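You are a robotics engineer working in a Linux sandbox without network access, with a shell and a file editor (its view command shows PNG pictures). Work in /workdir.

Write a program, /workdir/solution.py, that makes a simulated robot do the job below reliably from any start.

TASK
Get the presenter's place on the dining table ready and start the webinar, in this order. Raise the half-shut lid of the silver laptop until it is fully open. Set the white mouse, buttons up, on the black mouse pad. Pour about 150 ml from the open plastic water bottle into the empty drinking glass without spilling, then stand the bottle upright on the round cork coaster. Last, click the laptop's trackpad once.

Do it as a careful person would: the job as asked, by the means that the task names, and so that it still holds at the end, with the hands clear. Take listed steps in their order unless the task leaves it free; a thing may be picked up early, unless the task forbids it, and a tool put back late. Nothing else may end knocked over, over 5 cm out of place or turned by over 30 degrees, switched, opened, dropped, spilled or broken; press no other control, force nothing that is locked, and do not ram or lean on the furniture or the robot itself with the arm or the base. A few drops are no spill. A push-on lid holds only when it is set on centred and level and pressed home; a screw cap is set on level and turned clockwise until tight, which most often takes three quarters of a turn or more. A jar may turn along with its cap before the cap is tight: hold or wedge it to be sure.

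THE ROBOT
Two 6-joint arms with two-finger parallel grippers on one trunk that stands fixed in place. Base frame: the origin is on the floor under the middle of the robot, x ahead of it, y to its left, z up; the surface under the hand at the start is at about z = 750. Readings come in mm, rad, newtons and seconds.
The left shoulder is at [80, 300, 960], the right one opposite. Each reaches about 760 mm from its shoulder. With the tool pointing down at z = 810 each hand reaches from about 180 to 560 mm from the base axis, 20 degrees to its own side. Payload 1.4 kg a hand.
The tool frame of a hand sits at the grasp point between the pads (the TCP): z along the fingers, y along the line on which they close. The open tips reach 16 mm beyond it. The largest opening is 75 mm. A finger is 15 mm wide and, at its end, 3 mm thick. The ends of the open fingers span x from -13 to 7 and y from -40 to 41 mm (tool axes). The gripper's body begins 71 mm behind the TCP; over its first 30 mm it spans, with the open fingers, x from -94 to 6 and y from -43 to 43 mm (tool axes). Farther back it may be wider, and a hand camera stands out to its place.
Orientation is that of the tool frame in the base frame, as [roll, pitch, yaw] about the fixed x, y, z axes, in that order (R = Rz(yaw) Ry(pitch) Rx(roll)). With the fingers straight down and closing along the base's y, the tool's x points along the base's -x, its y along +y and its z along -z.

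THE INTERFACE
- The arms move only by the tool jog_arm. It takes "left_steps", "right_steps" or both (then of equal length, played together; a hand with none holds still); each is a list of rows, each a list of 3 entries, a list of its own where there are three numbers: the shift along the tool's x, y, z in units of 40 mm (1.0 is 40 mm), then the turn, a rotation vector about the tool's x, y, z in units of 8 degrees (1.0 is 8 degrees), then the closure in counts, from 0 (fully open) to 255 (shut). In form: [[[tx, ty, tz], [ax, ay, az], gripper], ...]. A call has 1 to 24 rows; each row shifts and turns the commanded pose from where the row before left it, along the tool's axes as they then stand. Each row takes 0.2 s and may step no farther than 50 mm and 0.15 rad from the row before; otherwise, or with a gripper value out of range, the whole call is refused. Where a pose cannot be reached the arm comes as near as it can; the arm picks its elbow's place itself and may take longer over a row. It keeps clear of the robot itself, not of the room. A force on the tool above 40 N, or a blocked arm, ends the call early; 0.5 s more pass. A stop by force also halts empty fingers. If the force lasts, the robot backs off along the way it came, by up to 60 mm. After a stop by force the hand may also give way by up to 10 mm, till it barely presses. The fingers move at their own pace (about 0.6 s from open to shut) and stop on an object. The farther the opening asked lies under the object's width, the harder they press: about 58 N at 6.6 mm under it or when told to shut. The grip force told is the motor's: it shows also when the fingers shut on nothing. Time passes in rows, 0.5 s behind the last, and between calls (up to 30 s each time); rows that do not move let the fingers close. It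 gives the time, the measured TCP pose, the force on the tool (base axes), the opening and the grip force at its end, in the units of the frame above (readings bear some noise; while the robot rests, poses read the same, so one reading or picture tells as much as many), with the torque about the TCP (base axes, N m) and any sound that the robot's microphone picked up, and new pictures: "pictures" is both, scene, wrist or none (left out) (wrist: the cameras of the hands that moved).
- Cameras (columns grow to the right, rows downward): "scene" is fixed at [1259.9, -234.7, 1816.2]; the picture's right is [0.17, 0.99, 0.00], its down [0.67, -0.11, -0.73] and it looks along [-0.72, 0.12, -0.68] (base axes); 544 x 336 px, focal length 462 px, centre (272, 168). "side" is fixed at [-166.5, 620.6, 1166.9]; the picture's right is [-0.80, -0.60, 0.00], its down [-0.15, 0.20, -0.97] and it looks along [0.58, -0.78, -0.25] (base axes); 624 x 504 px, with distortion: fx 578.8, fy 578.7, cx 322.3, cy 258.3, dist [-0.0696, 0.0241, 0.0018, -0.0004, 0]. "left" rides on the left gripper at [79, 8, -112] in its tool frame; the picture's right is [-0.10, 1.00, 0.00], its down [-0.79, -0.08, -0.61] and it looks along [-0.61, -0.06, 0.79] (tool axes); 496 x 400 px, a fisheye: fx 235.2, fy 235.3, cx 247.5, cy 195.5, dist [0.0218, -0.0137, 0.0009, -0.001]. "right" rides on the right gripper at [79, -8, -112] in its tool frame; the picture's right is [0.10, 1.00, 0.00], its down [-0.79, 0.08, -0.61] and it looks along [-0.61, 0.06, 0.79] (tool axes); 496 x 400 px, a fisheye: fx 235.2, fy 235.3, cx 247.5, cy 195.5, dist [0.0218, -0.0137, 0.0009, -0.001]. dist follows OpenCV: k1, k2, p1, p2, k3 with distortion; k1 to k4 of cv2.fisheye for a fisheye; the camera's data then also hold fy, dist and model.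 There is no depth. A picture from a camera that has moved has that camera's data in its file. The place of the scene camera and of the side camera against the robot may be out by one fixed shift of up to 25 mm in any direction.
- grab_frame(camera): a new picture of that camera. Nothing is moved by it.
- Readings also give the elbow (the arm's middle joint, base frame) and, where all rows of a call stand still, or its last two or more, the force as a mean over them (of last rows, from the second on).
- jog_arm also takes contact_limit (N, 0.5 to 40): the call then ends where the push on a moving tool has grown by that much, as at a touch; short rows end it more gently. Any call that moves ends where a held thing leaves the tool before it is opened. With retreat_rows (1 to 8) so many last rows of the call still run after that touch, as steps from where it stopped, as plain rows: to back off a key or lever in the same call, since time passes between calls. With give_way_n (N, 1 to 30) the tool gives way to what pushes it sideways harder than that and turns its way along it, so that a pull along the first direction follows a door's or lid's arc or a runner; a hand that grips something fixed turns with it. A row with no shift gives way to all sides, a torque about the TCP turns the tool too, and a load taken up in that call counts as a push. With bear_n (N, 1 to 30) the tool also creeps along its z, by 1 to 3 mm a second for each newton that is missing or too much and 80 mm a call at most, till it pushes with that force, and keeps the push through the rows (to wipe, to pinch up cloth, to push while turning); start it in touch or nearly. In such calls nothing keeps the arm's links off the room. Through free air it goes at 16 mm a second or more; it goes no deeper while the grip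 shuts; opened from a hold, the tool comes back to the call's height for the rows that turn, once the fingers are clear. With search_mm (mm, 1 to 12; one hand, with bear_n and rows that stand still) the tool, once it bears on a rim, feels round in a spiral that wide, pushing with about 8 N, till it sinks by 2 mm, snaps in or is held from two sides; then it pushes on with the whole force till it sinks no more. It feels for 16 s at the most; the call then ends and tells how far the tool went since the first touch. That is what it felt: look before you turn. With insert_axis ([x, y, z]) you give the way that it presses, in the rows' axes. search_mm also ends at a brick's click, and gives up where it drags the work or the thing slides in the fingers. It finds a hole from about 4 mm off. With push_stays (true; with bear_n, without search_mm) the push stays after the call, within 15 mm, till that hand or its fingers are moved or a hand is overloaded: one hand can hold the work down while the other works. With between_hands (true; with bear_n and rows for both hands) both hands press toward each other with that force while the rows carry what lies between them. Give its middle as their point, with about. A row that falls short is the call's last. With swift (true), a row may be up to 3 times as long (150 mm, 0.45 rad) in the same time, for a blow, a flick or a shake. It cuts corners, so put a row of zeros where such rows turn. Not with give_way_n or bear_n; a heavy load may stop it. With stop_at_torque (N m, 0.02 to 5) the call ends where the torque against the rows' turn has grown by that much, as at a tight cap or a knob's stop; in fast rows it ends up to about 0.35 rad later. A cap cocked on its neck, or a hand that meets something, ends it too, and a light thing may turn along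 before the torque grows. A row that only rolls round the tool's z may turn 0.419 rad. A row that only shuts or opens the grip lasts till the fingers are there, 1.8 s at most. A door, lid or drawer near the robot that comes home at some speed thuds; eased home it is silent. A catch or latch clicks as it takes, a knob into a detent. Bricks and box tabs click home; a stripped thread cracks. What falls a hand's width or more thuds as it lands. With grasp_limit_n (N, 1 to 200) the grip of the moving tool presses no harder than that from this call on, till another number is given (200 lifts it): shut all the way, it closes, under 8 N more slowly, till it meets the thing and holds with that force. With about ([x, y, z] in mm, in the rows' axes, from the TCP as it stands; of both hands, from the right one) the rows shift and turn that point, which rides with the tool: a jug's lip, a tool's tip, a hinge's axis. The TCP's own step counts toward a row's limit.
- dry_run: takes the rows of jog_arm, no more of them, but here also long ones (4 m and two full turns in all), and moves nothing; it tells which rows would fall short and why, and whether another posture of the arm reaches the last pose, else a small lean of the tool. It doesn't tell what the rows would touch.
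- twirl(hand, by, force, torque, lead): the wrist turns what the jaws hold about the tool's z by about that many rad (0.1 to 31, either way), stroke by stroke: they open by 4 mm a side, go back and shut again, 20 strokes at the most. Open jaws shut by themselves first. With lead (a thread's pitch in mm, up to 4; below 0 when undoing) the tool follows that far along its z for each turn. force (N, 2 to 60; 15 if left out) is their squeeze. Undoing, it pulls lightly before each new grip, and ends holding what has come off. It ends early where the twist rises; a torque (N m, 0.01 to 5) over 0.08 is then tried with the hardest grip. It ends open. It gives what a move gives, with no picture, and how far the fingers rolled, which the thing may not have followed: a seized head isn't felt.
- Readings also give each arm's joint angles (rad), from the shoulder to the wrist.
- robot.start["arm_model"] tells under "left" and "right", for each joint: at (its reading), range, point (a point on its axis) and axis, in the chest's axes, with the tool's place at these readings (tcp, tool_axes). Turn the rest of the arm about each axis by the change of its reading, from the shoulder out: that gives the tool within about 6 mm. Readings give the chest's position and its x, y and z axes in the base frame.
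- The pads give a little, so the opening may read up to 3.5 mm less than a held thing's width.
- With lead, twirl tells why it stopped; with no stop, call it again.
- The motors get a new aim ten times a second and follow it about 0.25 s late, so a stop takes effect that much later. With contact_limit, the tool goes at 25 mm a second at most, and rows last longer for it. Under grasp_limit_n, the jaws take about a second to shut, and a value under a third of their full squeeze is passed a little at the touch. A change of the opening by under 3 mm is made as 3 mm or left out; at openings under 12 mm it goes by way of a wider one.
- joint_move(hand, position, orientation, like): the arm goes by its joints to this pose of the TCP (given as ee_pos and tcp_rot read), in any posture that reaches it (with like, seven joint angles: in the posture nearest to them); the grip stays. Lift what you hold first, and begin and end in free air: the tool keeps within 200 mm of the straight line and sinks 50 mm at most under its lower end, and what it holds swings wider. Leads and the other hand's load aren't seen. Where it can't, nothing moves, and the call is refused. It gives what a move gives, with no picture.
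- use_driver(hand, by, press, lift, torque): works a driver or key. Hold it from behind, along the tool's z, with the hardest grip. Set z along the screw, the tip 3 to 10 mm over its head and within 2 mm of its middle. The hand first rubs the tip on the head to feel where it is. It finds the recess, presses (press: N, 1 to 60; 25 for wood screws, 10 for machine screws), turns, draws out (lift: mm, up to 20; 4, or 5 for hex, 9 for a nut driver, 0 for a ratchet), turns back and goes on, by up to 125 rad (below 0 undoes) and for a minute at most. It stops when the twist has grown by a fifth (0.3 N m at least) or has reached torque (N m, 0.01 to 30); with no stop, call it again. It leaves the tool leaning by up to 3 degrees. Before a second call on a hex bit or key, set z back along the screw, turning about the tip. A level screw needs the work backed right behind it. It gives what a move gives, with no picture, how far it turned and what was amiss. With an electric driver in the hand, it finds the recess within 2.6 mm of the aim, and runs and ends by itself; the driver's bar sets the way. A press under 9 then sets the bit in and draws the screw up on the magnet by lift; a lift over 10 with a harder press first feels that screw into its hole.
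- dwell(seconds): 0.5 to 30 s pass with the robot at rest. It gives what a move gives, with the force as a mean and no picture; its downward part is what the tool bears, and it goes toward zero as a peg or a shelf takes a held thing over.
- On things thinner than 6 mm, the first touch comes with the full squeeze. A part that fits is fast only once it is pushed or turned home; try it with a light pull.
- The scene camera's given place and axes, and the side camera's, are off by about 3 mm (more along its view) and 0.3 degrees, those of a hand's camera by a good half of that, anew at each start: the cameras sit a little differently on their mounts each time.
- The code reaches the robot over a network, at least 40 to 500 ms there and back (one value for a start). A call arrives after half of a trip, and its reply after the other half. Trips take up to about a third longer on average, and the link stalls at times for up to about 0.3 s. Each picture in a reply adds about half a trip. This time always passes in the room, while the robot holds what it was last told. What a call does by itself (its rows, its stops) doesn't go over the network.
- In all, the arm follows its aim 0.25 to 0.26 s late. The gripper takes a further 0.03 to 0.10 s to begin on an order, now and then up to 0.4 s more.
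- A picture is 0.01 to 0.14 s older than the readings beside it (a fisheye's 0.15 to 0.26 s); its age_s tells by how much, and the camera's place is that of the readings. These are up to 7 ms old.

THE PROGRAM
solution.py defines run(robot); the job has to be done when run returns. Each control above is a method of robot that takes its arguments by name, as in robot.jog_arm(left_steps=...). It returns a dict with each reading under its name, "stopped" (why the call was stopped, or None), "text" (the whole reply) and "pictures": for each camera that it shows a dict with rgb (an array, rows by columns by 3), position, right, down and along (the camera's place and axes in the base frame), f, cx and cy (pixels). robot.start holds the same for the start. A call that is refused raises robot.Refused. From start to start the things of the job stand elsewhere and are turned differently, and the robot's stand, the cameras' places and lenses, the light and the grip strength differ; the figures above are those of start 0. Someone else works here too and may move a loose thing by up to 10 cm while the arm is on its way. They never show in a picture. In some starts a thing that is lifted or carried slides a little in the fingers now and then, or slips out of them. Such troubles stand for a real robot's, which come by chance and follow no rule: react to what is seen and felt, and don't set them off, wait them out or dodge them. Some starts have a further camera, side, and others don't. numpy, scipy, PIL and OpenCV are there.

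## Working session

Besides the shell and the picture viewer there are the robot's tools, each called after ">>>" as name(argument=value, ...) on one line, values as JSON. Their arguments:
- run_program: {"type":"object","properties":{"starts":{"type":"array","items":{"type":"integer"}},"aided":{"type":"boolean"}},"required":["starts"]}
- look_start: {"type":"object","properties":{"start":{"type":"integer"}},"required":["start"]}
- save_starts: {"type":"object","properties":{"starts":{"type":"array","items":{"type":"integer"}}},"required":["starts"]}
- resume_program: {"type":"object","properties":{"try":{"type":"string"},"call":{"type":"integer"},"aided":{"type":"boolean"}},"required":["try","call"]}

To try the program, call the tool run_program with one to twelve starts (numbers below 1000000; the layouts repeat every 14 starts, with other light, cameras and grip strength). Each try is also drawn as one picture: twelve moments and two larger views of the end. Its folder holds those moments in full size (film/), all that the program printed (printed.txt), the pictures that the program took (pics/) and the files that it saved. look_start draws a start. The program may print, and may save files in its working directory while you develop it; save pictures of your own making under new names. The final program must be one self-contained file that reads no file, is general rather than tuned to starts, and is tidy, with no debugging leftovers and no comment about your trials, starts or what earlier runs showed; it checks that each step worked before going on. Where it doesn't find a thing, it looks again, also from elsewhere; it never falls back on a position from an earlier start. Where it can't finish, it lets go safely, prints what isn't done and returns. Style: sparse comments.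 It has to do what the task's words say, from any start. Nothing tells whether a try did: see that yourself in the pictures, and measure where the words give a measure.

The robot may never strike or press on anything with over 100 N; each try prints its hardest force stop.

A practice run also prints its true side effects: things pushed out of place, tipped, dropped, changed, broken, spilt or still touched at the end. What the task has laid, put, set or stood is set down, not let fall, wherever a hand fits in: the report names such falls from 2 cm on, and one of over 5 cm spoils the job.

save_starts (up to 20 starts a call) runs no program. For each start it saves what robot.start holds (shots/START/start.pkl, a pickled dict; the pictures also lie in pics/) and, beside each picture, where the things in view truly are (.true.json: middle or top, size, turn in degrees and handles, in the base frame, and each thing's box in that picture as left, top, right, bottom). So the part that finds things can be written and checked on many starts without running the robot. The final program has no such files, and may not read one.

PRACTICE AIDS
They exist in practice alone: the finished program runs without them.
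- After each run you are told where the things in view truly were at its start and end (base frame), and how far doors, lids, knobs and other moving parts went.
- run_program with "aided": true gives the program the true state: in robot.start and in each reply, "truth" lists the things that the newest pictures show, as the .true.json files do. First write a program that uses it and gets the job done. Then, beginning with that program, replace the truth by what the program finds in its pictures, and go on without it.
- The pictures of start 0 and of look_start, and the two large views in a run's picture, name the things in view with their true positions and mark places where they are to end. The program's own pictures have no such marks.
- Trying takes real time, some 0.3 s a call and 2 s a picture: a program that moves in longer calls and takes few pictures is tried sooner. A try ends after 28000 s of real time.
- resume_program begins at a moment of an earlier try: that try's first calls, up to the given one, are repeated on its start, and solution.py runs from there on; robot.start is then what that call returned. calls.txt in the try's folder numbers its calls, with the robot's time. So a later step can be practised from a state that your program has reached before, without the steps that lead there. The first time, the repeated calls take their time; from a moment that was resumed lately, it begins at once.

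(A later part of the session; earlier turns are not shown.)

```bash
cd /workdir; ls; ls src dev exp; wc -l src/*.py; cat dev/build.sh
```

```text
__pycache__
bak
cache
dev
exp
pics
runs
shots
solution.py
src
start0
view
dev:
a1.py
a10.py
a11.py
a12.py
a13.py
a14.py
a15.py
a16.py
a17.py
a18.py
a19.py
a2.py
a20.py
a21.py
a22.py
a23.py
a24.py
a25.py
a26.py
a3.py
a4.py
a5.py
a6.py
a7.py
a8.py
a9.py
all.sh
am.py
armov.py
b1.py
b1r.py
b2.py
b2r.py
b3.py
ba0.py
build.sh
checks.py
dump.py
fit0.py
gauge.py
grip.py
grip2.py
ideal.py
lagmax.py
lay.py
lib.py
logwrap.py
m1.py
m2.py
mask.py
mkcache.py
mkchecks.py
mont.py
ov.py
replay.py
scr.py
see0.py
short.py
show.py
slides.py
stress.py
summ.py
t_cal.py
t_kin.py
t_plan.py
t_plan2.py
t_see.py
t_van.py
top.py
v1.py
wheel.py
world_old.py

exp:
_t.py
common.py
e1.py
e10.py
e11.py
e12.py
e2.py
e3.py
e4.py
e5.py
e6.py
e7.py
e8.py
e9.py

src:
ORDER
calib.py
cam.py
head.py
job.py
kin.py
plan.py
rig.py
see.py
shapes.py
watch.py
world.py
  176 src/calib.py
   87 src/cam.py
    9 src/head.py
  373 src/job.py
  109 src/kin.py
  143 src/plan.py
  160 src/rig.py
  245 src/see.py
   91 src/shapes.py
  154 src/watch.py
  177 src/world.py
 1724 total
#!/bin/bash
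# usage: build.sh [exp file]   (no argument: logged build; "final": plain build)
cd /workdir; : > solution.py; first=1
for f in $(cat src/ORDER); do [ -f src/$f.py ] || continue; [ $first = 1 ] || printf '\n\n' >> solution.py; first=0; cat src/$f.py >> solution.py; done
if [ "$1" != final ]; then [ -n "$1" ] && cat $1 >> solution.py; cat dev/logwrap.py >> solution.py; fi
python3 -m py_compile solution.py && wc -l solution.py
```

```bash
cd /workdir; cat src/job.py
```

```text
GRIPS = [(np.radians(18), 105, 14), (np.radians(8), 105, 5), (np.radians(24), 112, 10)]
POUR_LEVEL = np.interp(150, millilitres(LEVELS), LEVELS)
NOTHING = np.zeros((0, 4))


class Job:
    """The steps of the work. Each ends with a look at its result, and is done anew while that is wanting."""

    def __init__(self, robot):
        self.rig = Rig(robot)
        self.world = World(self.rig)
        self.watch = Watch(self.world)
        self.at = self.world.at
        self.hand = self.thing = self.grip = self.width = None
        self.level, self.clicks = GLASS_FLOOR, 0

    def to_do(self):
        at = self.at
        steps = [("open the laptop", self.open_lid, "laptop" in at and at["laptop"][3] > LID_OPEN - 0.03),
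                 ("set the mouse on its pad", self.move_mouse, self.lies_on("mouse", "pad", 25)),
                 ("pour the water", self.pour, self.level > POUR_LEVEL - 6),
                 ("stand the bottle on the coaster", self.stand_bottle, self.lies_on("bottle", "coaster", 15)),
                 ("click the trackpad", self.click, self.clicks > 0)]
        return [(words, step) for words, step, done in steps if not done]

    def lies_on(self, name, base, within):
        if not {name, base} <= set(self.at) - self.watch.lost:
            return False
        return np.linalg.norm(self.at[name][:2] - self.seat(base)[:2]) < within

    def seat(self, base):
        place = self.at[base]
        return place + COASTER_TOP * UP if base == "coaster" else place[:3] + rot(2, place[3]) @ [-20, 0, PAD_TOP]

    def work(self):
        self.watch.survey()
        tries = collections.Counter()
        while self.to_do():
            words, step = self.to_do()[0]
            tries[words] += 1
            if tries[words] > 10:
                raise Trouble(f"too many attempts to {words}")
            try:
                self.take_stock()
                if (words, step) == self.to_do()[0]:
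                    step()
            except Again as reason:
                print(f"Trying anew to {words}: {reason}")

    def take_stock(self):
        self.notice_loss()
        for hand in self.free_hands():
            self.rig.fingers(hand, 75)
            self.watch.park(hand)
        for name in sorted(self.watch.lost):
            self.watch.seek(name)

    def finish(self):
        self.notice_loss()
        if self.thing:
            self.put_aside()
        for hand in SIDE:
            self.rig.fingers(hand, 75)
            self.watch.park(hand)

    def free_hands(self):
        return [hand for hand in SIDE if not self.thing or hand != self.hand]

    def choose(self, rank, *args):
        """The free hand whose plan rates best, and that plan."""
        plans = [(score, hand, *plan) for hand in self.free_hands() for score, *plan in rank(self.world, hand, *args) if score > 0]
        if not plans:
            raise Trouble("neither hand has room for the next move")
        return max(plans, key=lambda plan: plan[0])[1:]

    def keep_near(self, *places):
        self.world.depth = max(place[0] for place in places) + 100

    def move(self, hand, p, R, speed=60.0, **options):
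        self.watch.glide(hand, straight(hand, self.rig.pose(hand), (p, R))[0], speed, **options)

    def back_off(self, hand, p, R):
        self.rig.glide(hand, straight(hand, self.rig.pose(hand), (p, R))[0], 70)

    def reach(self, hand, name, plan, opening, pause):
        """Moves in along the planned poses, with a fresh look at the thing from the first one and at the pause."""
        P, R = plan()
        entry = P[0], R[0]
        self.rig.fingers(hand, opening)
        self.watch.travel(hand, ik(hand, *entry)[0])
        try:
            for k in (0, pause):
                if k:
                    self.move(hand, P[k], R[k], keep_trim=True)
                self.watch.check(name)
                P, R = plan()
                if np.linalg.norm(logm(R[0].T @ entry[1])) > 0.25:
                    raise Again(f"the {name} has turned")
                self.rig.settle(hand, P[k], R[k])
            self.move(hand, P[-1], R[-1], 40, keep_trim=True)
            if self.rig.settle(hand, P[-1], R[-1], tries=3) > 8:
                raise Again(f"the hand did not get to the {name}")
        except Again:
            self.back_off(hand, *entry)
            raise
        return entry

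    def take(self, hand, name, grip, entry, force, width, kg):
        rig, opening = self.rig, self.rig.gap(hand)
        if abs(rig.fingers(hand, 0, grasp_limit_n=force) - width) > 6:
            rig.fingers(hand, opening)
            self.back_off(hand, *entry)
            raise Again(f"the fingers missed the {name}")
        self.hand, self.thing, self.grip, self.width = hand, name, grip, rig.gap(hand)
        self.world.held[hand] = bottle_balls(grip) if name == "bottle" else mouse_balls(grip)
        rig.load[hand] = kg
        del self.at[name]
        self.hoist()

    def hoist(self):
        """Lifts the held thing just clear of the table; the soft arm takes up its weight by degrees."""
        held = self.world.held[self.hand]
        for _ in range(4):
            p, R = self.rig.pose(self.hand)
            room = (p[2] + held[:, :3] @ R[2] - held[:, 3]).min() - TABLE
            if room > 14:
                break
            self.rig.glide(self.hand, straight(self.hand, (p, R), (p + (24 - room) * UP, R))[0], 18, rest=2)
            self.feel()
            if self.thing == "bottle":
                self.weigh_bottle()

    def feel(self):
        if abs(self.rig.gap(self.hand) - self.width) > 6:
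            raise Again(f"the {self.thing} has slipped")

    def let_go(self, place):
        self.at[self.thing], self.thing = place, None
        self.world.held[self.hand], self.rig.load[self.hand] = NOTHING, 0.0

    def notice_loss(self):
        """Where the fingers have lost their thing, takes them away from it and has it looked for."""
        if self.thing and abs(self.rig.gap(self.hand) - self.width) > 6:
            name, (p, R) = self.thing, self.rig.pose(self.hand)
            self.watch.lost.add(name)
            if name == "mouse":
                self.let_go(np.r_[p[:2], TABLE, np.arctan2(R[0, 1], -R[1, 1])])
                self.back_off(self.hand, p + 90 * UP, R)
            else:
                self.let_go(np.r_[(p + R @ bottle_grip(*self.grip)[0])[:2], TABLE])
                self.rig.fingers(self.hand, 75)
                self.back_off(self.hand, p - 85 * R[:, 2], R)

    def carry(self, p, R):
        self.hoist()
        path = self.world.low_route(self.hand, self.rig.pose(self.hand), (p, R), 0.3 if self.thing == "mouse" else 0.05)
        if path is None:
            raise Again(f"no clear way for the {self.thing}")
        self.watch.follow(self.hand, path, 100, turn=0.45, ease=True)
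        self.feel()

    def set_down(self, place, P, R, opening):
        """Lowers the held thing to the last of the poses till its weight is off the hand, and leaves by the first."""
        rig, hand = self.rig, self.hand
        if rig.settle(hand, P[-1] + 16 * UP, R[-1]) > 10:
            raise Again(f"the {self.thing} is not over its place")
        self.feel()
        self.move(hand, P[-1] - 2 * UP, R[-1], 20, keep_trim=True)
        rig.settle(hand, P[-1] - 2 * UP, R[-1], 3, 2)
        self.let_go(place)
        rig.glide(hand, straight(hand, rig.pose(hand), (P[-1] - 3 * UP, R[-1]))[0], 10)
        rig.fingers(hand, opening)
        self.back_off(hand, P[0], R[0])

    def put_aside(self):
        """Sets the held thing down on the nearest bare place."""
        places, (p, _) = self.watch.places, self.rig.pose(self.hand)
        room = np.min([distance(places + 15 * UP) for name, distance in self.world.things().items() if name != "table"], 0)
        for place in sorted(places[room > 75], key=lambda place: np.linalg.norm(place - p))[:200:25]:
            with contextlib.suppress(Again, Trouble):
                return self.put_bottle(place) if self.thing == "bottle" else self.put_mouse(place)

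    def open_lid(self):
        rig, world = self.rig, self.world
        self.watch.check("laptop")
        self.keep_near(*world.laptop.front_corners())
        hand, fork = self.choose(rank_forks)
        self.reach(hand, "laptop", lambda: fork_poses(world.laptop, fork, world.laptop.angle, np.linspace(110, 0, 6)), FORK_GAP, 2)

        def swing(by):
            start = fork_angle(world.laptop, rig.pose(hand)[0])
            P, R = fork_poses(world.laptop, fork, start + np.linspace(0, by, 2 + int(abs(by) / 0.1))[1:])
            stopped = rig.glide(hand, [rig.joints(hand), *ik(hand, P, R)[0]], 70, 0.3, keep_trim=by > 0)
            return stopped or rig.settle(hand, P[-1], R[-1], 4, 1) > 25

        try:
            for play in (FORK_PLAY, 0, 0):
                if swing(LID_OPEN + 0.05 - world.laptop.angle + play):
                    raise Again("the lid is stuck")
                self.watch.check("laptop")
                if world.laptop.angle > LID_OPEN:
                    break
        finally:
            swing(-FORK_PLAY)
            p, R = rig.pose(hand)
            self.back_off(hand, p - 110 * R[:, 2], R)
        self.watch.check("laptop")

    def move_mouse(self):
        world, at = self.world, self.at
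        if self.thing != "mouse":
            self.watch.check("mouse", "pad")
            self.keep_near(at["mouse"], at["pad"], world.laptop.hinge)
            hand, hold = self.choose(rank_mouse_holds, self.seat("pad"))
            entry = self.reach(hand, "mouse", lambda: from_above(mouse_pose(at["mouse"], hold)), 70, 2)
            self.take(hand, "mouse", hold, entry, 20, 56, 0.09)
        self.put_mouse(self.seat("pad"), "pad")
        self.watch.check("mouse")

    def put_mouse(self, spot, *base):
        hand = self.hand
        score, place = rank_mouse_puts(self.world, hand, spot, self.grip, self.rig.joints(hand)[5])[0]
        if score < 0:
            raise Trouble("the mouse cannot be set down there")
        P, R = from_above(mouse_pose(place, self.grip))
        self.carry(P[-1] + 18 * UP, R[-1])
        self.watch.check(*base)
        self.set_down(place, P, R, 70)

    def plan_bottle(self, pouring):
        """The hand and the grip that suit all that is still to be done with the bottle."""
        world, found = self.world, []
        for hand, grip in itertools.product(self.free_hands(), GRIPS):
            pick = rank_stands(world, hand, grip, self.at["bottle"], ("bottle",))[0]
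            score = min(pick[0], rank_stands(world, hand, grip, self.seat("coaster"), ("bottle",))[0][0])
            if pouring and score > 0:
                score = min(score, rank_pours(world, hand, grip)[0][0])
            found.append((score - 3 * GRIPS.index(grip), hand, grip, *pick[1:]))
        if max(found)[0] < -6:
            raise Trouble("neither hand has room to handle the bottle")
        return max(found)[1:]

    def pick_bottle(self, hand, grip, heading, lift):
        entry = self.reach(hand, "bottle", lambda: approach_poses(bottle_pose(grip, self.at["bottle"], heading), lift), 75, 2)
        self.take(hand, "bottle", grip, entry, 35, 62, 0.3)

    def weigh_bottle(self):
        self.rig.load[self.hand] = np.clip(self.rig.weigh(self.hand), 0.15, 0.6)

    def sight_grip(self, views):
        self.grip = fit_grip(views, self.rig.pose(self.hand), self.grip)
        self.world.held[self.hand] = bottle_balls(self.grip)

    def sits_well(self):
        pitch, height, depth = self.grip
        return -0.1 < pitch < 0.7 and height < 124 and depth > -4

    def plan_pour(self):
        """How to pour, and from where the other hand's camera sees the glass all the while."""
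        world, glass, observer, plans = self.world, self.at["glass"], other_hand(self.hand), []
        points = glass + [[x, y, z] for x in (-22, 22) for y in (-22, 22) for z in (5, 60, 115)]
        for score, toward, spin in rank_pours(world, self.hand, self.grip):
            if score > -6 and all(np.cos(toward - plan[1]) < 0.9 or abs(spin - plan[2]) > 1 for plan in plans) and len(plans) < 10:
                Q = ik(self.hand, *pour_poses(self.grip, glass, toward, spin, np.radians(np.arange(0, 111, 10))))[0]
                places = world.vantages(observer, points, 215, 0.4, None, ("glass", "other"), [world.other_arm(observer, Q)], [world.other_arm(observer, Q[4:])])
                plans.append((score - (1.5 * places[0][0] if places else 1000), toward, spin, places))
        if not any(plan[3] for plan in plans):
            raise Trouble("there is no room to pour with the glass in view")
        return max(plans, key=lambda plan: plan[0])[1:]

    def pour(self):
        rig, watch, at = self.rig, self.watch, self.at
        watch.check("glass", *({"bottle"} & set(at)))
        if not self.thing:
            self.keep_near(at["glass"], at["bottle"], at["coaster"])
            self.pick_bottle(*self.plan_bottle(True))
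        hand, observer = self.hand, other_hand(self.hand)
        self.keep_near(at["glass"], at["coaster"], rig.pose(hand)[0])
        self.sight_grip([rig.look(hand)])
        if not self.sits_well():
            self.put_aside()
            raise Again("the bottle has slid in the fingers")
        toward, spin, places = self.plan_pour()

        def poses(*degrees):
            return pour_poses(self.grip, at["glass"], toward, spin, np.radians(degrees))

        def lean(degrees, turn, **options):
            axis = rig.pose(hand)[1] @ bottle_grip(*self.grip)[1]
            start = np.degrees(np.arctan2(np.hypot(*axis[:2]), axis[2]))
            P, R = poses(*np.linspace(start, degrees, 2 + int(abs(degrees - start) / 6))[1:])
            return rig.glide(hand, [rig.joints(hand), *ik(hand, P, R)[0]], 100, turn, **options)

        self.carry(*(part[0] for part in poses(0)))
        if not watch.visit(observer, places):
            raise Again("no way to a view of the glass")
        watch.check("glass")
        try:
            lean(45, 0.35, ease=True)
            views = watch.check("glass")
            self.sight_grip([views[hand], views[observer]])
            if self.sits_well():
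                self.trickle(lean, observer)
        finally:
            lean(50, 0.45, keep_trim=True)
            lean(0, 0.35, ease=True)
            self.weigh_bottle()

    def trickle(self, lean, observer):
        """Tips the bottle bit by bit, the slower the nearer the water comes to its mark."""
        rig, tilt, rate = self.rig, 45.0, 0.0
        gauge = Gauge(rig.snap(observer), self.at["glass"], self.level)
        then = rig.read["time_s"]
        while self.level + rate < POUR_LEVEL - 1:
            tilt += np.clip(0.045 * (POUR_LEVEL - self.level - 3 * rate), 0.1, 1.5) if gauge.wet else 2
            if tilt > 110:
                raise Trouble("the bottle is empty")
            if lean(tilt, 0.15, keep_trim=True):
                raise Again("the pouring arm was stopped")
            self.feel()
            rise = gauge.update(rig.snap(observer)) - self.level
            rate, then = max(rise, 0) / (rig.read["time_s"] - then), rig.read["time_s"]
            self.level = gauge.level

    def stand_bottle(self):
        if not self.thing:
            self.watch.check("bottle", "coaster")
            self.pick_bottle(*self.plan_bottle(False))
        self.watch.check("coaster")
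        self.put_bottle(self.seat("coaster"))
        self.watch.check("bottle")

    def put_bottle(self, foot):
        rig, hand = self.rig, self.hand
        self.sight_grip([rig.look(hand)])
        score, heading, lift = rank_stands(self.world, hand, self.grip, foot, ())[0]
        if score < -6:
            raise Trouble("the bottle cannot be stood there")
        self.carry(*bottle_pose(self.grip, foot + 22 * UP, heading))
        self.sight_grip(list(self.watch.check().values()))
        self.set_down(foot, *approach_poses(bottle_pose(self.grip, foot, heading), lift), 75)

    def click(self):
        self.watch.check("laptop")
        if len(self.to_do()) > 1:
            raise Again("an earlier step no longer holds")
        self.keep_near(*self.world.laptop.front_corners())
        hand, spot, axes = self.choose(rank_presses)
        entry = self.reach(hand, "laptop", lambda: press_poses(hand, spot, axes, [90, 60, 35]), 0, 1)
        self.press(hand, spot, axes)
        self.back_off(hand, *entry)

    def press(self, hand, spot, axes):
        """Touches slowly and then bears down fast, so that the trackpad has no time to spring back."""
        rig = self.rig
        poses = press_poses(hand, spot, axes, [28, 21, 14, 7, 0, -7, -7, -7, -7], [0] * 6 + [0.15, 0.45, 0.7])
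        trim = rig.trim(hand, rig.joints(hand))
        rows = [fk(hand, rig.command(hand, q) + trim) for q in ik(hand, *poses)[0]]
        stopped = rig.jog(hand, rows)
        self.clicks += (rig.read.get("heard") or "").count("click")
        if not stopped:
            rig.jog(hand, rows[-2:-5:-1] + rows[1::-1])


def run(robot):
    job = Job(robot)
    for part in (job.work, job.finish):
        try:
            part()
        except Exception as reason:
            print("Stopped:", reason)
    left = [words for words, _ in job.to_do()]
    print("Not done: " + "; ".join(left) if left else f"All done, with about {millilitres(job.level):.0f} ml in the glass.")
```

```bash
cd /workdir; cat src/head.py src/kin.py src/rig.py src/plan.py
```

```text
"""Readies the presenter's place: opens the laptop, moves the mouse, pours water, clicks the trackpad."""
import collections
import contextlib
import itertools

import cv2
import numpy as np
from scipy import ndimage, optimize, sparse
from scipy.spatial.transform import Rotation
TABLE = 750.0
SIDE = {"left": -1.0, "right": 1.0}
R_ZERO = np.array([[0.0, 0, 1], [0, 1, 0], [-1, 0, 0]])
WRIST_TO_TCP = np.array([44.0, 0.0, 166.3])
UPPER, FORE, FORE_UP, WRIST = 264.0, 245.0, 60.0, 74.0
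Q_LO = np.array([-2.5, -1.535, 0.035, -1.535, -1.535, -2.059])
Q_HI = np.array([2.5, 2.059, 3.054, 1.535, 1.535, 2.059])
UP = np.array([0.0, 0.0, 1.0])


def unit(v):
    v = np.asarray(v, float)
    return v / np.maximum(np.linalg.norm(v, axis=-1, keepdims=True), 1e-9)


def rot(axis, angle):
    a = np.asarray(angle, float)
    i, j = (axis + 1) % 3, (axis + 2) % 3
    m = np.zeros(a.shape + (3, 3))
    m[..., axis, axis] = 1
    m[..., i, i] = m[..., j, j] = np.cos(a)
    m[..., j, i] = np.sin(a)
    m[..., i, j] = -np.sin(a)
    return m


def expm(v):
    return Rotation.from_rotvec(v).as_matrix()


def logm(m):
    return Rotation.from_matrix(m).as_rotvec()


def arm_base(hand):
    return np.array([60.0, -300.0 * SIDE[hand], 960.0])


def from_reading(hand, j):
    s = SIDE[hand]
    return np.array([s * j[0], j[1], j[3], j[4], -s * (j[5] - np.pi / 2), s * j[6]])


def to_reading(hand, q):
    s = SIDE[hand]
    return [s * q[0], q[1], 0.0, q[2], q[3], np.pi / 2 - s * q[4], s * q[5]]


def chain(hand, q):
    """Shoulder, elbow, wrist pitch joint, wrist centre, TCP and the tool's axes."""
    q = np.asarray(q, float)
    yaw = rot(2, q[..., 0])
    r2 = yaw @ rot(1, q[..., 1])
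    r3 = r2 @ rot(1, q[..., 2] - np.pi / 2)
    r4 = r3 @ rot(1, q[..., 3])
    R = r4 @ rot(2, q[..., 4]) @ rot(0, q[..., 5]) @ R_ZERO
    shoulder = arm_base(hand) + 20 * yaw[..., 0]
    elbow = shoulder + UPPER * r2[..., 2]
    pitch = elbow + FORE * r3[..., 0] + FORE_UP * r3[..., 2]
    wrist = pitch + WRIST * r4[..., 0]
    return shoulder, elbow, pitch, wrist, wrist + R @ WRIST_TO_TCP, R


def fk(hand, q):
    return chain(hand, q)[4:]


def ik(hand, p, R):
    """Joint angles, and the least distance to a joint limit (below 0: out of reach)."""
    w = p - R @ WRIST_TO_TCP - arm_base(hand)
    a = np.arctan2(w[..., 1], w[..., 0])
    m = rot(2, -a) @ R @ R_ZERO.T
    b = np.arcsin(np.clip(m[..., 1, 0], -1, 1))
    th = np.arctan2(-m[..., 2, 0], m[..., 0, 0])
    c = np.arctan2(-m[..., 1, 2], m[..., 1, 1])
    x = np.hypot(w[..., 0], w[..., 1]) - 20 - WRIST * np.cos(th)
    z = w[..., 2] + WRIST * np.sin(th)
    fore, d = np.hypot(FORE, FORE_UP), np.maximum(np.hypot(x, z), 1e-6)
    inner = np.arccos(np.clip((UPPER ** 2 + fore ** 2 - d ** 2) / (2 * UPPER * fore), -1, 1))
    lift = np.arccos(np.clip((UPPER ** 2 + d ** 2 - fore ** 2) / (2 * UPPER * d), -1, 1))
    q2 = np.arctan2(x, z) - lift
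    q3 = np.pi - inner + np.arctan2(FORE_UP, FORE)
    q = np.stack([a, q2, q3, th - q2 - q3 + np.pi / 2, b, c], -1)
    margin = np.minimum(q - Q_LO, Q_HI - q).min(-1)
    return q, np.minimum(margin, (UPPER + fore - 4 - d) / 60)


def tool_axes(yaw, pitch, roll=0.0):
    """Fingers heading along yaw, pitch below the level, then rolled about themselves."""
    return rot(2, yaw) @ rot(1, pitch) @ rot(0, roll) @ R_ZERO


def joint_axes(hand, q):
    shoulder, elbow, pitch, wrist, _, R = chain(hand, q)
    level = rot(2, q[0])[:, 1]
    return (np.array([UP, level, level, level, np.cross(unit(wrist - pitch), level), R[:, 2]]),
            np.array([arm_base(hand), shoulder, elbow, pitch, wrist, wrist]))


def gravity_torque(hand, q, load):
    shoulder, elbow, pitch, wrist, tcp, R = chain(hand, q)
    axes, points = joint_axes(hand, q)
    masses = [((shoulder + elbow) / 2, 1.47, 1), ((elbow + pitch) / 2, 0.98, 2), ((pitch + wrist) / 2, 0.46, 3),
              (wrist + 10 * R[:, 2], 0.35, 4), (wrist + R @ [8, 0, 70], 0.6, 5), (tcp, load, 5)]
    torque = np.zeros(6)
    for place, kg, last in masses:
        arm = place - points[:last + 1]
        torque[:last + 1] += (axes[:last + 1, 1] * arm[:, 0] - axes[:last + 1, 0] * arm[:, 1]) * kg * 9.81e-3
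    return torque
STILL = [0.0, 0.0, 0.0]
SERVO_STIFFNESS = np.array([80.0, 80, 80, 10, 10, 10])


class Trouble(Exception):
    """A step that could not be done."""


    """Something moved or slipped, so the step has to be planned anew."""


class Rig:
    """Moves the arms in true coordinates, making up for their errors."""

    def __init__(self, robot):
        self.robot, self.read = robot, robot.start
        self.cal = Calibration({hand: self.motors(hand) for hand in SIDE})
        self.aim = {hand: self.told(hand) for hand in SIDE}
        self.grip = dict.fromkeys(SIDE, 0)
        self.load = dict.fromkeys(SIDE, 0.0)
        self.adrift = set(SIDE)
        self.slack = {name: np.zeros(6) for name in self.read["pictures"]}

    def told(self, hand):
        return np.array(self.read[hand + "_ee_pos"]), Rotation.from_euler("xyz", self.read[hand + "_tcp_rot"]).as_matrix()

    def motors(self, hand):
        return from_reading(hand, self.read[hand + "_joint angles"])

    def pose(self, hand):
        p0, R0 = fk(hand, self.motors(hand))
        p, R = self.cal.arm[hand].pose(self.motors(hand), self.load[hand], self.slack[hand])
        return p + self.told(hand)[0] - p0, R

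    def joints(self, hand):
        return ik(hand, *self.pose(hand))[0]

    def gap(self, hand):
        return self.read[hand + "_finger_gap"]

    def wrap(self, name, pic):
        if name in SIDE:
            return View(pic, name, self.motors(name), self.load[name], self.gap(name))
        return View(pic)

    def snap(self, name):
        view = self.wrap(name, self.robot.grab_frame(camera=name)["pictures"][name])
        view.slack = self.slack[name]
        self.cal.place(view)
        return view

    def look(self, name):
        """A new picture; that of a hand also tells where the hand truly is."""
        view = self.snap(name)
        if view.hand:
            view.slack = np.zeros(6)
            self.cal.register(view)
            self.slack[name] = view.slack
        return view

    def jog(self, hand, poses, rest=0, **options):
        """Sends the motors' poses as rows; gives why the call stopped, or None."""
        self.anchor(hand)
        rows, (p0, R0) = [], self.aim[hand]
        for p, R in poses:
            rows.append([(R0.T @ (p - p0) / 40).tolist(), (logm(R0.T @ R) / np.radians(8)).tolist(), self.grip[hand]])
            p0, R0 = p, R
        rows += [[STILL, STILL, self.grip[hand]]] * rest
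        try:
            self.read = self.robot.jog_arm(**{hand + "_steps": rows}, **options)
            stopped = "the arm fell short" if "out of reach" in self.read["text"] else self.read["stopped"]
        except self.robot.Refused as reason:
            stopped = str(reason)
        self.aim[hand] = p0, R0
        if stopped:
            self.aim[hand] = fk(hand, self.command(hand, self.joints(hand)))
            self.adrift.add(hand)
        return stopped

    def anchor(self, hand):
        """After a stop the robot's own aim is unknown; a joint move on the spot sets it anew."""
        if hand in self.adrift:
            p, R = self.aim[hand]
            with contextlib.suppress(self.robot.Refused):
                self.read = self.robot.joint_move(hand=hand, position=p.tolist(), like=to_reading(hand, self.motors(hand)),
                                                  orientation=Rotation.from_matrix(R).as_euler("xyz").tolist())
                self.adrift.discard(hand)

    def command(self, hand, q):
        arm = self.cal.arm[hand]
        p, R = fk(hand, q)
        q = ik(hand, p - arm.shift(), R)[0]
        return np.clip(q - arm.bend(q, self.load[hand]) - self.slack[hand] - self.load[hand] * droop(hand, q), Q_LO, Q_HI)

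    def trim(self, hand, q):
        return ik(hand, *self.aim[hand])[0] - self.command(hand, q)

    def lag(self, hand):
        return ik(hand, *self.told(hand))[0] - ik(hand, *self.aim[hand])[0]

    def weigh(self, hand):
        """The load in kg, by how far the soft joints hang below their aim."""
        by_kg = droop(hand, self.motors(hand))
        return by_kg @ self.lag(hand) / (by_kg @ by_kg)

    def glide(self, hand, path, speed=170.0, turn=0.55, ease=False, keep_trim=False, rest=1):
        """Follows a path of true joint angles at so many mm and rad a second."""
        path = densify(path)
        P, R = fk(hand, path)
        took = np.maximum(np.linalg.norm(np.diff(P, axis=0), axis=1) / speed, np.abs(np.diff(path, axis=0)).max(1) / (1.3 * turn))
        took = np.maximum(took, np.linalg.norm(logm(np.swapaxes(R[:-1], 1, 2) @ R[1:]), axis=1) / turn)
        clock = np.r_[0, np.cumsum(took + 1e-9)]
        trim = self.trim(hand, path[0])
        rows = max(int(np.ceil(clock[-1] / 0.2 * (1.5 if ease else 1))), 2 if ease else 1, int(np.abs(trim).max() / 0.02) + 1)
        calls = int(np.ceil(rows / (24 - rest)))
        for k in range(calls):
            s = np.linspace(0, 1, int(np.ceil(rows / calls)) + 1)[1:]
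            s = (k + (s * s * (3 - 2 * s) if ease else s)) / calls
            Q = np.stack([np.interp(s * clock[-1], clock, c) for c in path.T], -1)
            Q = [self.command(hand, q) + trim * (1 if keep_trim else 1 - t) for q, t in zip(Q, s)]
            stopped = self.jog(hand, zip(*fk(hand, np.clip(Q, Q_LO, Q_HI))), rest if k == calls - 1 else 0)
            if stopped:
                break
        return stopped

    def settle(self, hand, p, R, tolerance=1.2, tries=4):
        """Nudges the aim till the tool truly is at the pose; friction holds the joints back."""
        goal = ik(hand, p, R)[0]
        for _ in range(tries):
            here, axes = self.pose(hand)
            if np.linalg.norm(here - p) + 60 * np.linalg.norm(logm(axes.T @ R)) < tolerance + 0.5:
                break
            q = ik(hand, *self.aim[hand])[0] + 0.85 * np.clip(goal - self.joints(hand), -0.03, 0.03)
            if self.jog(hand, [fk(hand, np.clip(q, Q_LO, Q_HI))], 1):
                break
        return np.linalg.norm(self.pose(hand)[0] - p)

    def fingers(self, hand, opening, **options):
        self.grip[hand] = int(np.clip(255 * (1 - opening / 75), 0, 255))
        self.jog(hand, [], 3, **options)
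        return self.gap(hand)


def droop(hand, q):
    return (gravity_torque(hand, q, 1.0) - gravity_torque(hand, q, 0.0)) / SERVO_STIFFNESS


def densify(path, step=0.03):
    path = np.asarray(path, float)
    parts = [np.linspace(a, b, int(np.abs(b - a).max() / step) + 2)[1:] for a, b in zip(path[:-1], path[1:])]
    return np.concatenate([path[:1]] + parts)


def straight(hand, start, end, step=10.0):
    """Joint angles along a straight move between two poses, and their least distance to a limit."""
    turn = logm(start[1].T @ end[1])
    s = np.linspace(0, 1, int(max(np.linalg.norm(end[0] - start[0]), 150 * np.linalg.norm(turn)) / step) + 2)[:, None]
    q, margin = ik(hand, start[0] + s * (end[0] - start[0]), start[1] @ expm(s * turn))
    return q, margin.min()
def bottle_pose(grip, foot, heading):
    """The tool's pose that stands the held bottle upright on foot."""
    R = tool_axes(heading, grip[0])
    return foot - R @ bottle_grip(*grip)[0], R


def pour_poses(grip, glass, toward, spin, tilts):
    """The tool's poses that hold the lip over the glass while the bottle leans by tilts."""
    tilts = np.atleast_1d(tilts)
    ahead = rot(2, toward)[:, 0]
    lean = rot(2, toward) @ rot(1, tilts) @ rot(2, -toward)
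    back = np.interp(tilts, np.radians([0, 30, 55]), [85, 45, 12])
    height = np.maximum(np.interp(tilts, np.radians([30, 60, 85]), [55, 30, 24]) + GLASS_TOP,
                        28 + BOTTLE_TOP * np.cos(tilts) + 21 * np.sin(tilts))
    lip = np.r_[glass[:2], TABLE] - back[:, None] * ahead + height[:, None] * UP
    p, R = bottle_pose(grip, -BOTTLE_TOP * UP - LIP_R * ahead, toward + spin)
    return lip + lean @ p, lean @ R


def rate(world, hand, poses, **options):
    """How comfortably a run of poses fits: by the clearance in mm and the distance to the joints' limits."""
    Q, margin = ik(hand, *poses)
    if margin.min() < 0.04 or (len(Q) > 1 and np.abs(np.diff(Q, axis=0)).max() > 0.6):
        return -100.0
    room = world.clearance(hand, Q, **options).min()
    return min(room, 25, 120 * margin.min()) + 0.05 * min(room, 60) + 5 * min(margin.min(), 0.5)


def approach_poses(pose, lift):
    p, R = pose
    way = 85 * unit(-R[:, 2] + lift * UP) if lift < 2 else 120 * UP - 15 * R[:, 2]
    return p + np.linspace(1, 0, 6)[:, None] * way, np.repeat(R[None], 6, 0)


def rank_stands(world, hand, grip, foot, skip):
    """Headings and ways of approach for an open hand round a bottle that stands at foot, best first."""
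    out = foot - arm_base(hand)
    found = []
    for turn, lift in itertools.product(np.radians(np.arange(-100, 101, 10)), (0, 0.6, 2)):
        heading = np.arctan2(out[1], out[0]) + turn
        poses = approach_poses(bottle_pose(grip, foot, heading), lift)
        found.append((rate(world, hand, poses, skip=skip, gap=75, held=np.zeros((0, 4))) - abs(turn) - 1.5 * lift, heading, lift))
    return sorted(found, reverse=True)


def rank_pours(world, hand, grip):
    tilts = np.radians(np.arange(0, 111, 10))
    found = []
    for toward, side, skew in itertools.product(np.radians(np.arange(0, 360, 15)), (-1, 1), np.radians([-60, -45, -30, -15, 0, 15, 30])):
        spin = side * (np.pi / 2 + skew)
        poses = pour_poses(grip, world.at["glass"], toward, spin, tilts)
        score = rate(world, hand, poses, skip=("bottle",), gap=62, held=bottle_balls(grip), slack={"glass": 12})
        found.append((score - 8 * abs(skew), toward, spin))
    return sorted(found, reverse=True)


def fork_poses(laptop, fork, angles, back=0.0):
    """The tool's poses with a corner of the lid between the parted fingers."""
    end, slant, flip = fork
    inward, across = -np.array([end * np.cos(slant), np.sin(slant), 0]), flip * UP
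    at = np.array([end * (LAPTOP_WIDTH / 2 - 28), LAPTOP_DEPTH - 28, 6]) - np.multiply.outer(back, inward)
    axes = laptop.lid_axes(np.atleast_1d(angles))
    p = laptop.hinge + (axes @ at[..., None])[..., 0]
    return p, np.broadcast_to(axes @ np.stack([np.cross(across, inward), across, inward], -1), (len(p), 3, 3))


def fork_angle(laptop, p):
    return np.arctan2((p - laptop.hinge)[2], (p - laptop.hinge) @ laptop.front) - np.arctan2(6, LAPTOP_DEPTH - 28)


def rank_forks(world, hand):
    laptop, way, found = world.laptop, np.linspace(0, 110, 5), []
    for fork in itertools.product((-1, 1), np.radians(np.arange(-15, 91, 15)), (-1, 1)):
        stages = [fork_poses(laptop, fork, np.linspace(laptop.angle, LID_OPEN + 0.2, 10)),
                  fork_poses(laptop, fork, laptop.angle, way), fork_poses(laptop, fork, LID_OPEN, way)]
        found.append((min(rate(world, hand, poses, skip=("lid",), gap=FORK_GAP) for poses in stages) - 2 * abs(fork[1] - 0.3), fork))
    return sorted(found, reverse=True)


def mouse_pose(place, hold):
    """Fingers across a mouse that lies at place (x, y, z, heading); hold: end, lean along and across, shift along."""
    end, lean, cant, shift = hold
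    turn = rot(2, place[3] + end)
    return place[:3] + turn @ [shift, 0, MOUSE_GRIP_Z + 25 * abs(cant)], turn @ rot(0, cant) @ tool_axes(0, np.pi / 2 - lean)


def mouse_balls(hold):
    p, R = mouse_pose(np.zeros(4), hold)
    return np.array([np.r_[([x, y, 14] - p) @ R, 15] for x in (-36, -12, 12, 36) for y in (-14, 14)])


def from_above(pose, height=100.0):
    way = unit(UP - pose[1][:, 2])
    return pose[0] + np.linspace(height, 0, 5)[:, None] * way, np.repeat(pose[1][None], 5, 0)


def rate_mouse(world, hand, place, hold):
    return rate(world, hand, from_above(mouse_pose(place, hold)), skip=("mouse",), gap=70, slack={"table": 25})


def rank_mouse_puts(world, hand, goal, hold, roll):
    places = [np.r_[goal, heading] for heading in np.radians(np.arange(0, 360, 15))]
    scores = [rate_mouse(world, hand, place, hold) - 0.5 * abs(ik(hand, *mouse_pose(place, hold))[0][5] - roll) for place in places]
    return sorted(zip(scores, places), key=lambda f: -f[0])


def rank_mouse_holds(world, hand, goal):
    picks = []
    for hold in itertools.product((0, np.pi), np.radians(np.arange(-27, 46, 9)), np.radians([0, -8, 8]), (0, -12, 12, -24, 24)):
        picks.append((rate_mouse(world, hand, world.at["mouse"], hold) - 6 * abs(hold[1]) - 35 * abs(hold[2]) - 0.17 * abs(hold[3]), hold))
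    found = []
    for score, hold in sorted(picks, reverse=True)[:8]:
        put = rank_mouse_puts(world, hand, goal, hold, ik(hand, *mouse_pose(world.at["mouse"], hold))[0][5])[0][0]
        found.append((min(score, put + 10) + 0.05 * put, hold))
    return sorted(found, reverse=True)


def press_poses(hand, spot, axes, millimetres, kilos=0.0):
    """The tool's poses on the line along which the soft arm gives way to an upward push on the shut fingertips.

    Aims beyond the spot on this line press straight down, so the tips do not skid."""
    corners = np.array([[x, y, 15.5] for x in (-5, 7) for y in (-3, 3)]) @ axes.T
    q = ik(hand, spot - corners[corners[:, 2] < corners[:, 2].min() + 1].mean(0), axes)[0]
    by_kg = droop(hand, q)
    mm_per_kg = np.linalg.norm(fk(hand, q + by_kg / 2)[0] - fk(hand, q - by_kg / 2)[0])
    return fk(hand, q + np.outer(kilos - np.array(millimetres) / mm_per_kg, by_kg))


def rank_presses(world, hand):
    """Flat fingers rate best: they bounce least."""
    laptop, found = world.laptop, []
    for off in (0, -20, 20):
        spot = laptop.hinge + TRACKPAD_AT * laptop.front + off * laptop.along + (LAPTOP_TOP - HINGE_Z) * UP
        out = spot - arm_base(hand)
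        for turn, pitch, roll in itertools.product(*map(np.radians, ([-15, 0, 15], range(33, 70, 3), [0, -30, 30, -60, 60]))):
            axes = tool_axes(np.arctan2(out[1], out[0]) + turn, pitch, roll)
            if ik(hand, spot - 15 * axes[:, 2], axes)[1] > 0.1:
                poses = press_poses(hand, spot, axes, [70, 35, 0])
                centres, radii = world.spheres(hand, ik(hand, *poses)[0][2:], 0)
                heel = (laptop.base()(centres[0]) - radii)[np.linalg.norm(centres[0] - spot, axis=1) > 45].min()
                score = rate(world, hand, poses, skip=("laptop",), gap=0, slack={"table": 10})
                found.append((score + 2 * min(heel, 10) - 30 * pitch - 0.15 * abs(off) - 6 * abs(turn) - 2 * abs(roll), spot, axes))
    return sorted(found, key=lambda f: -f[0])
```

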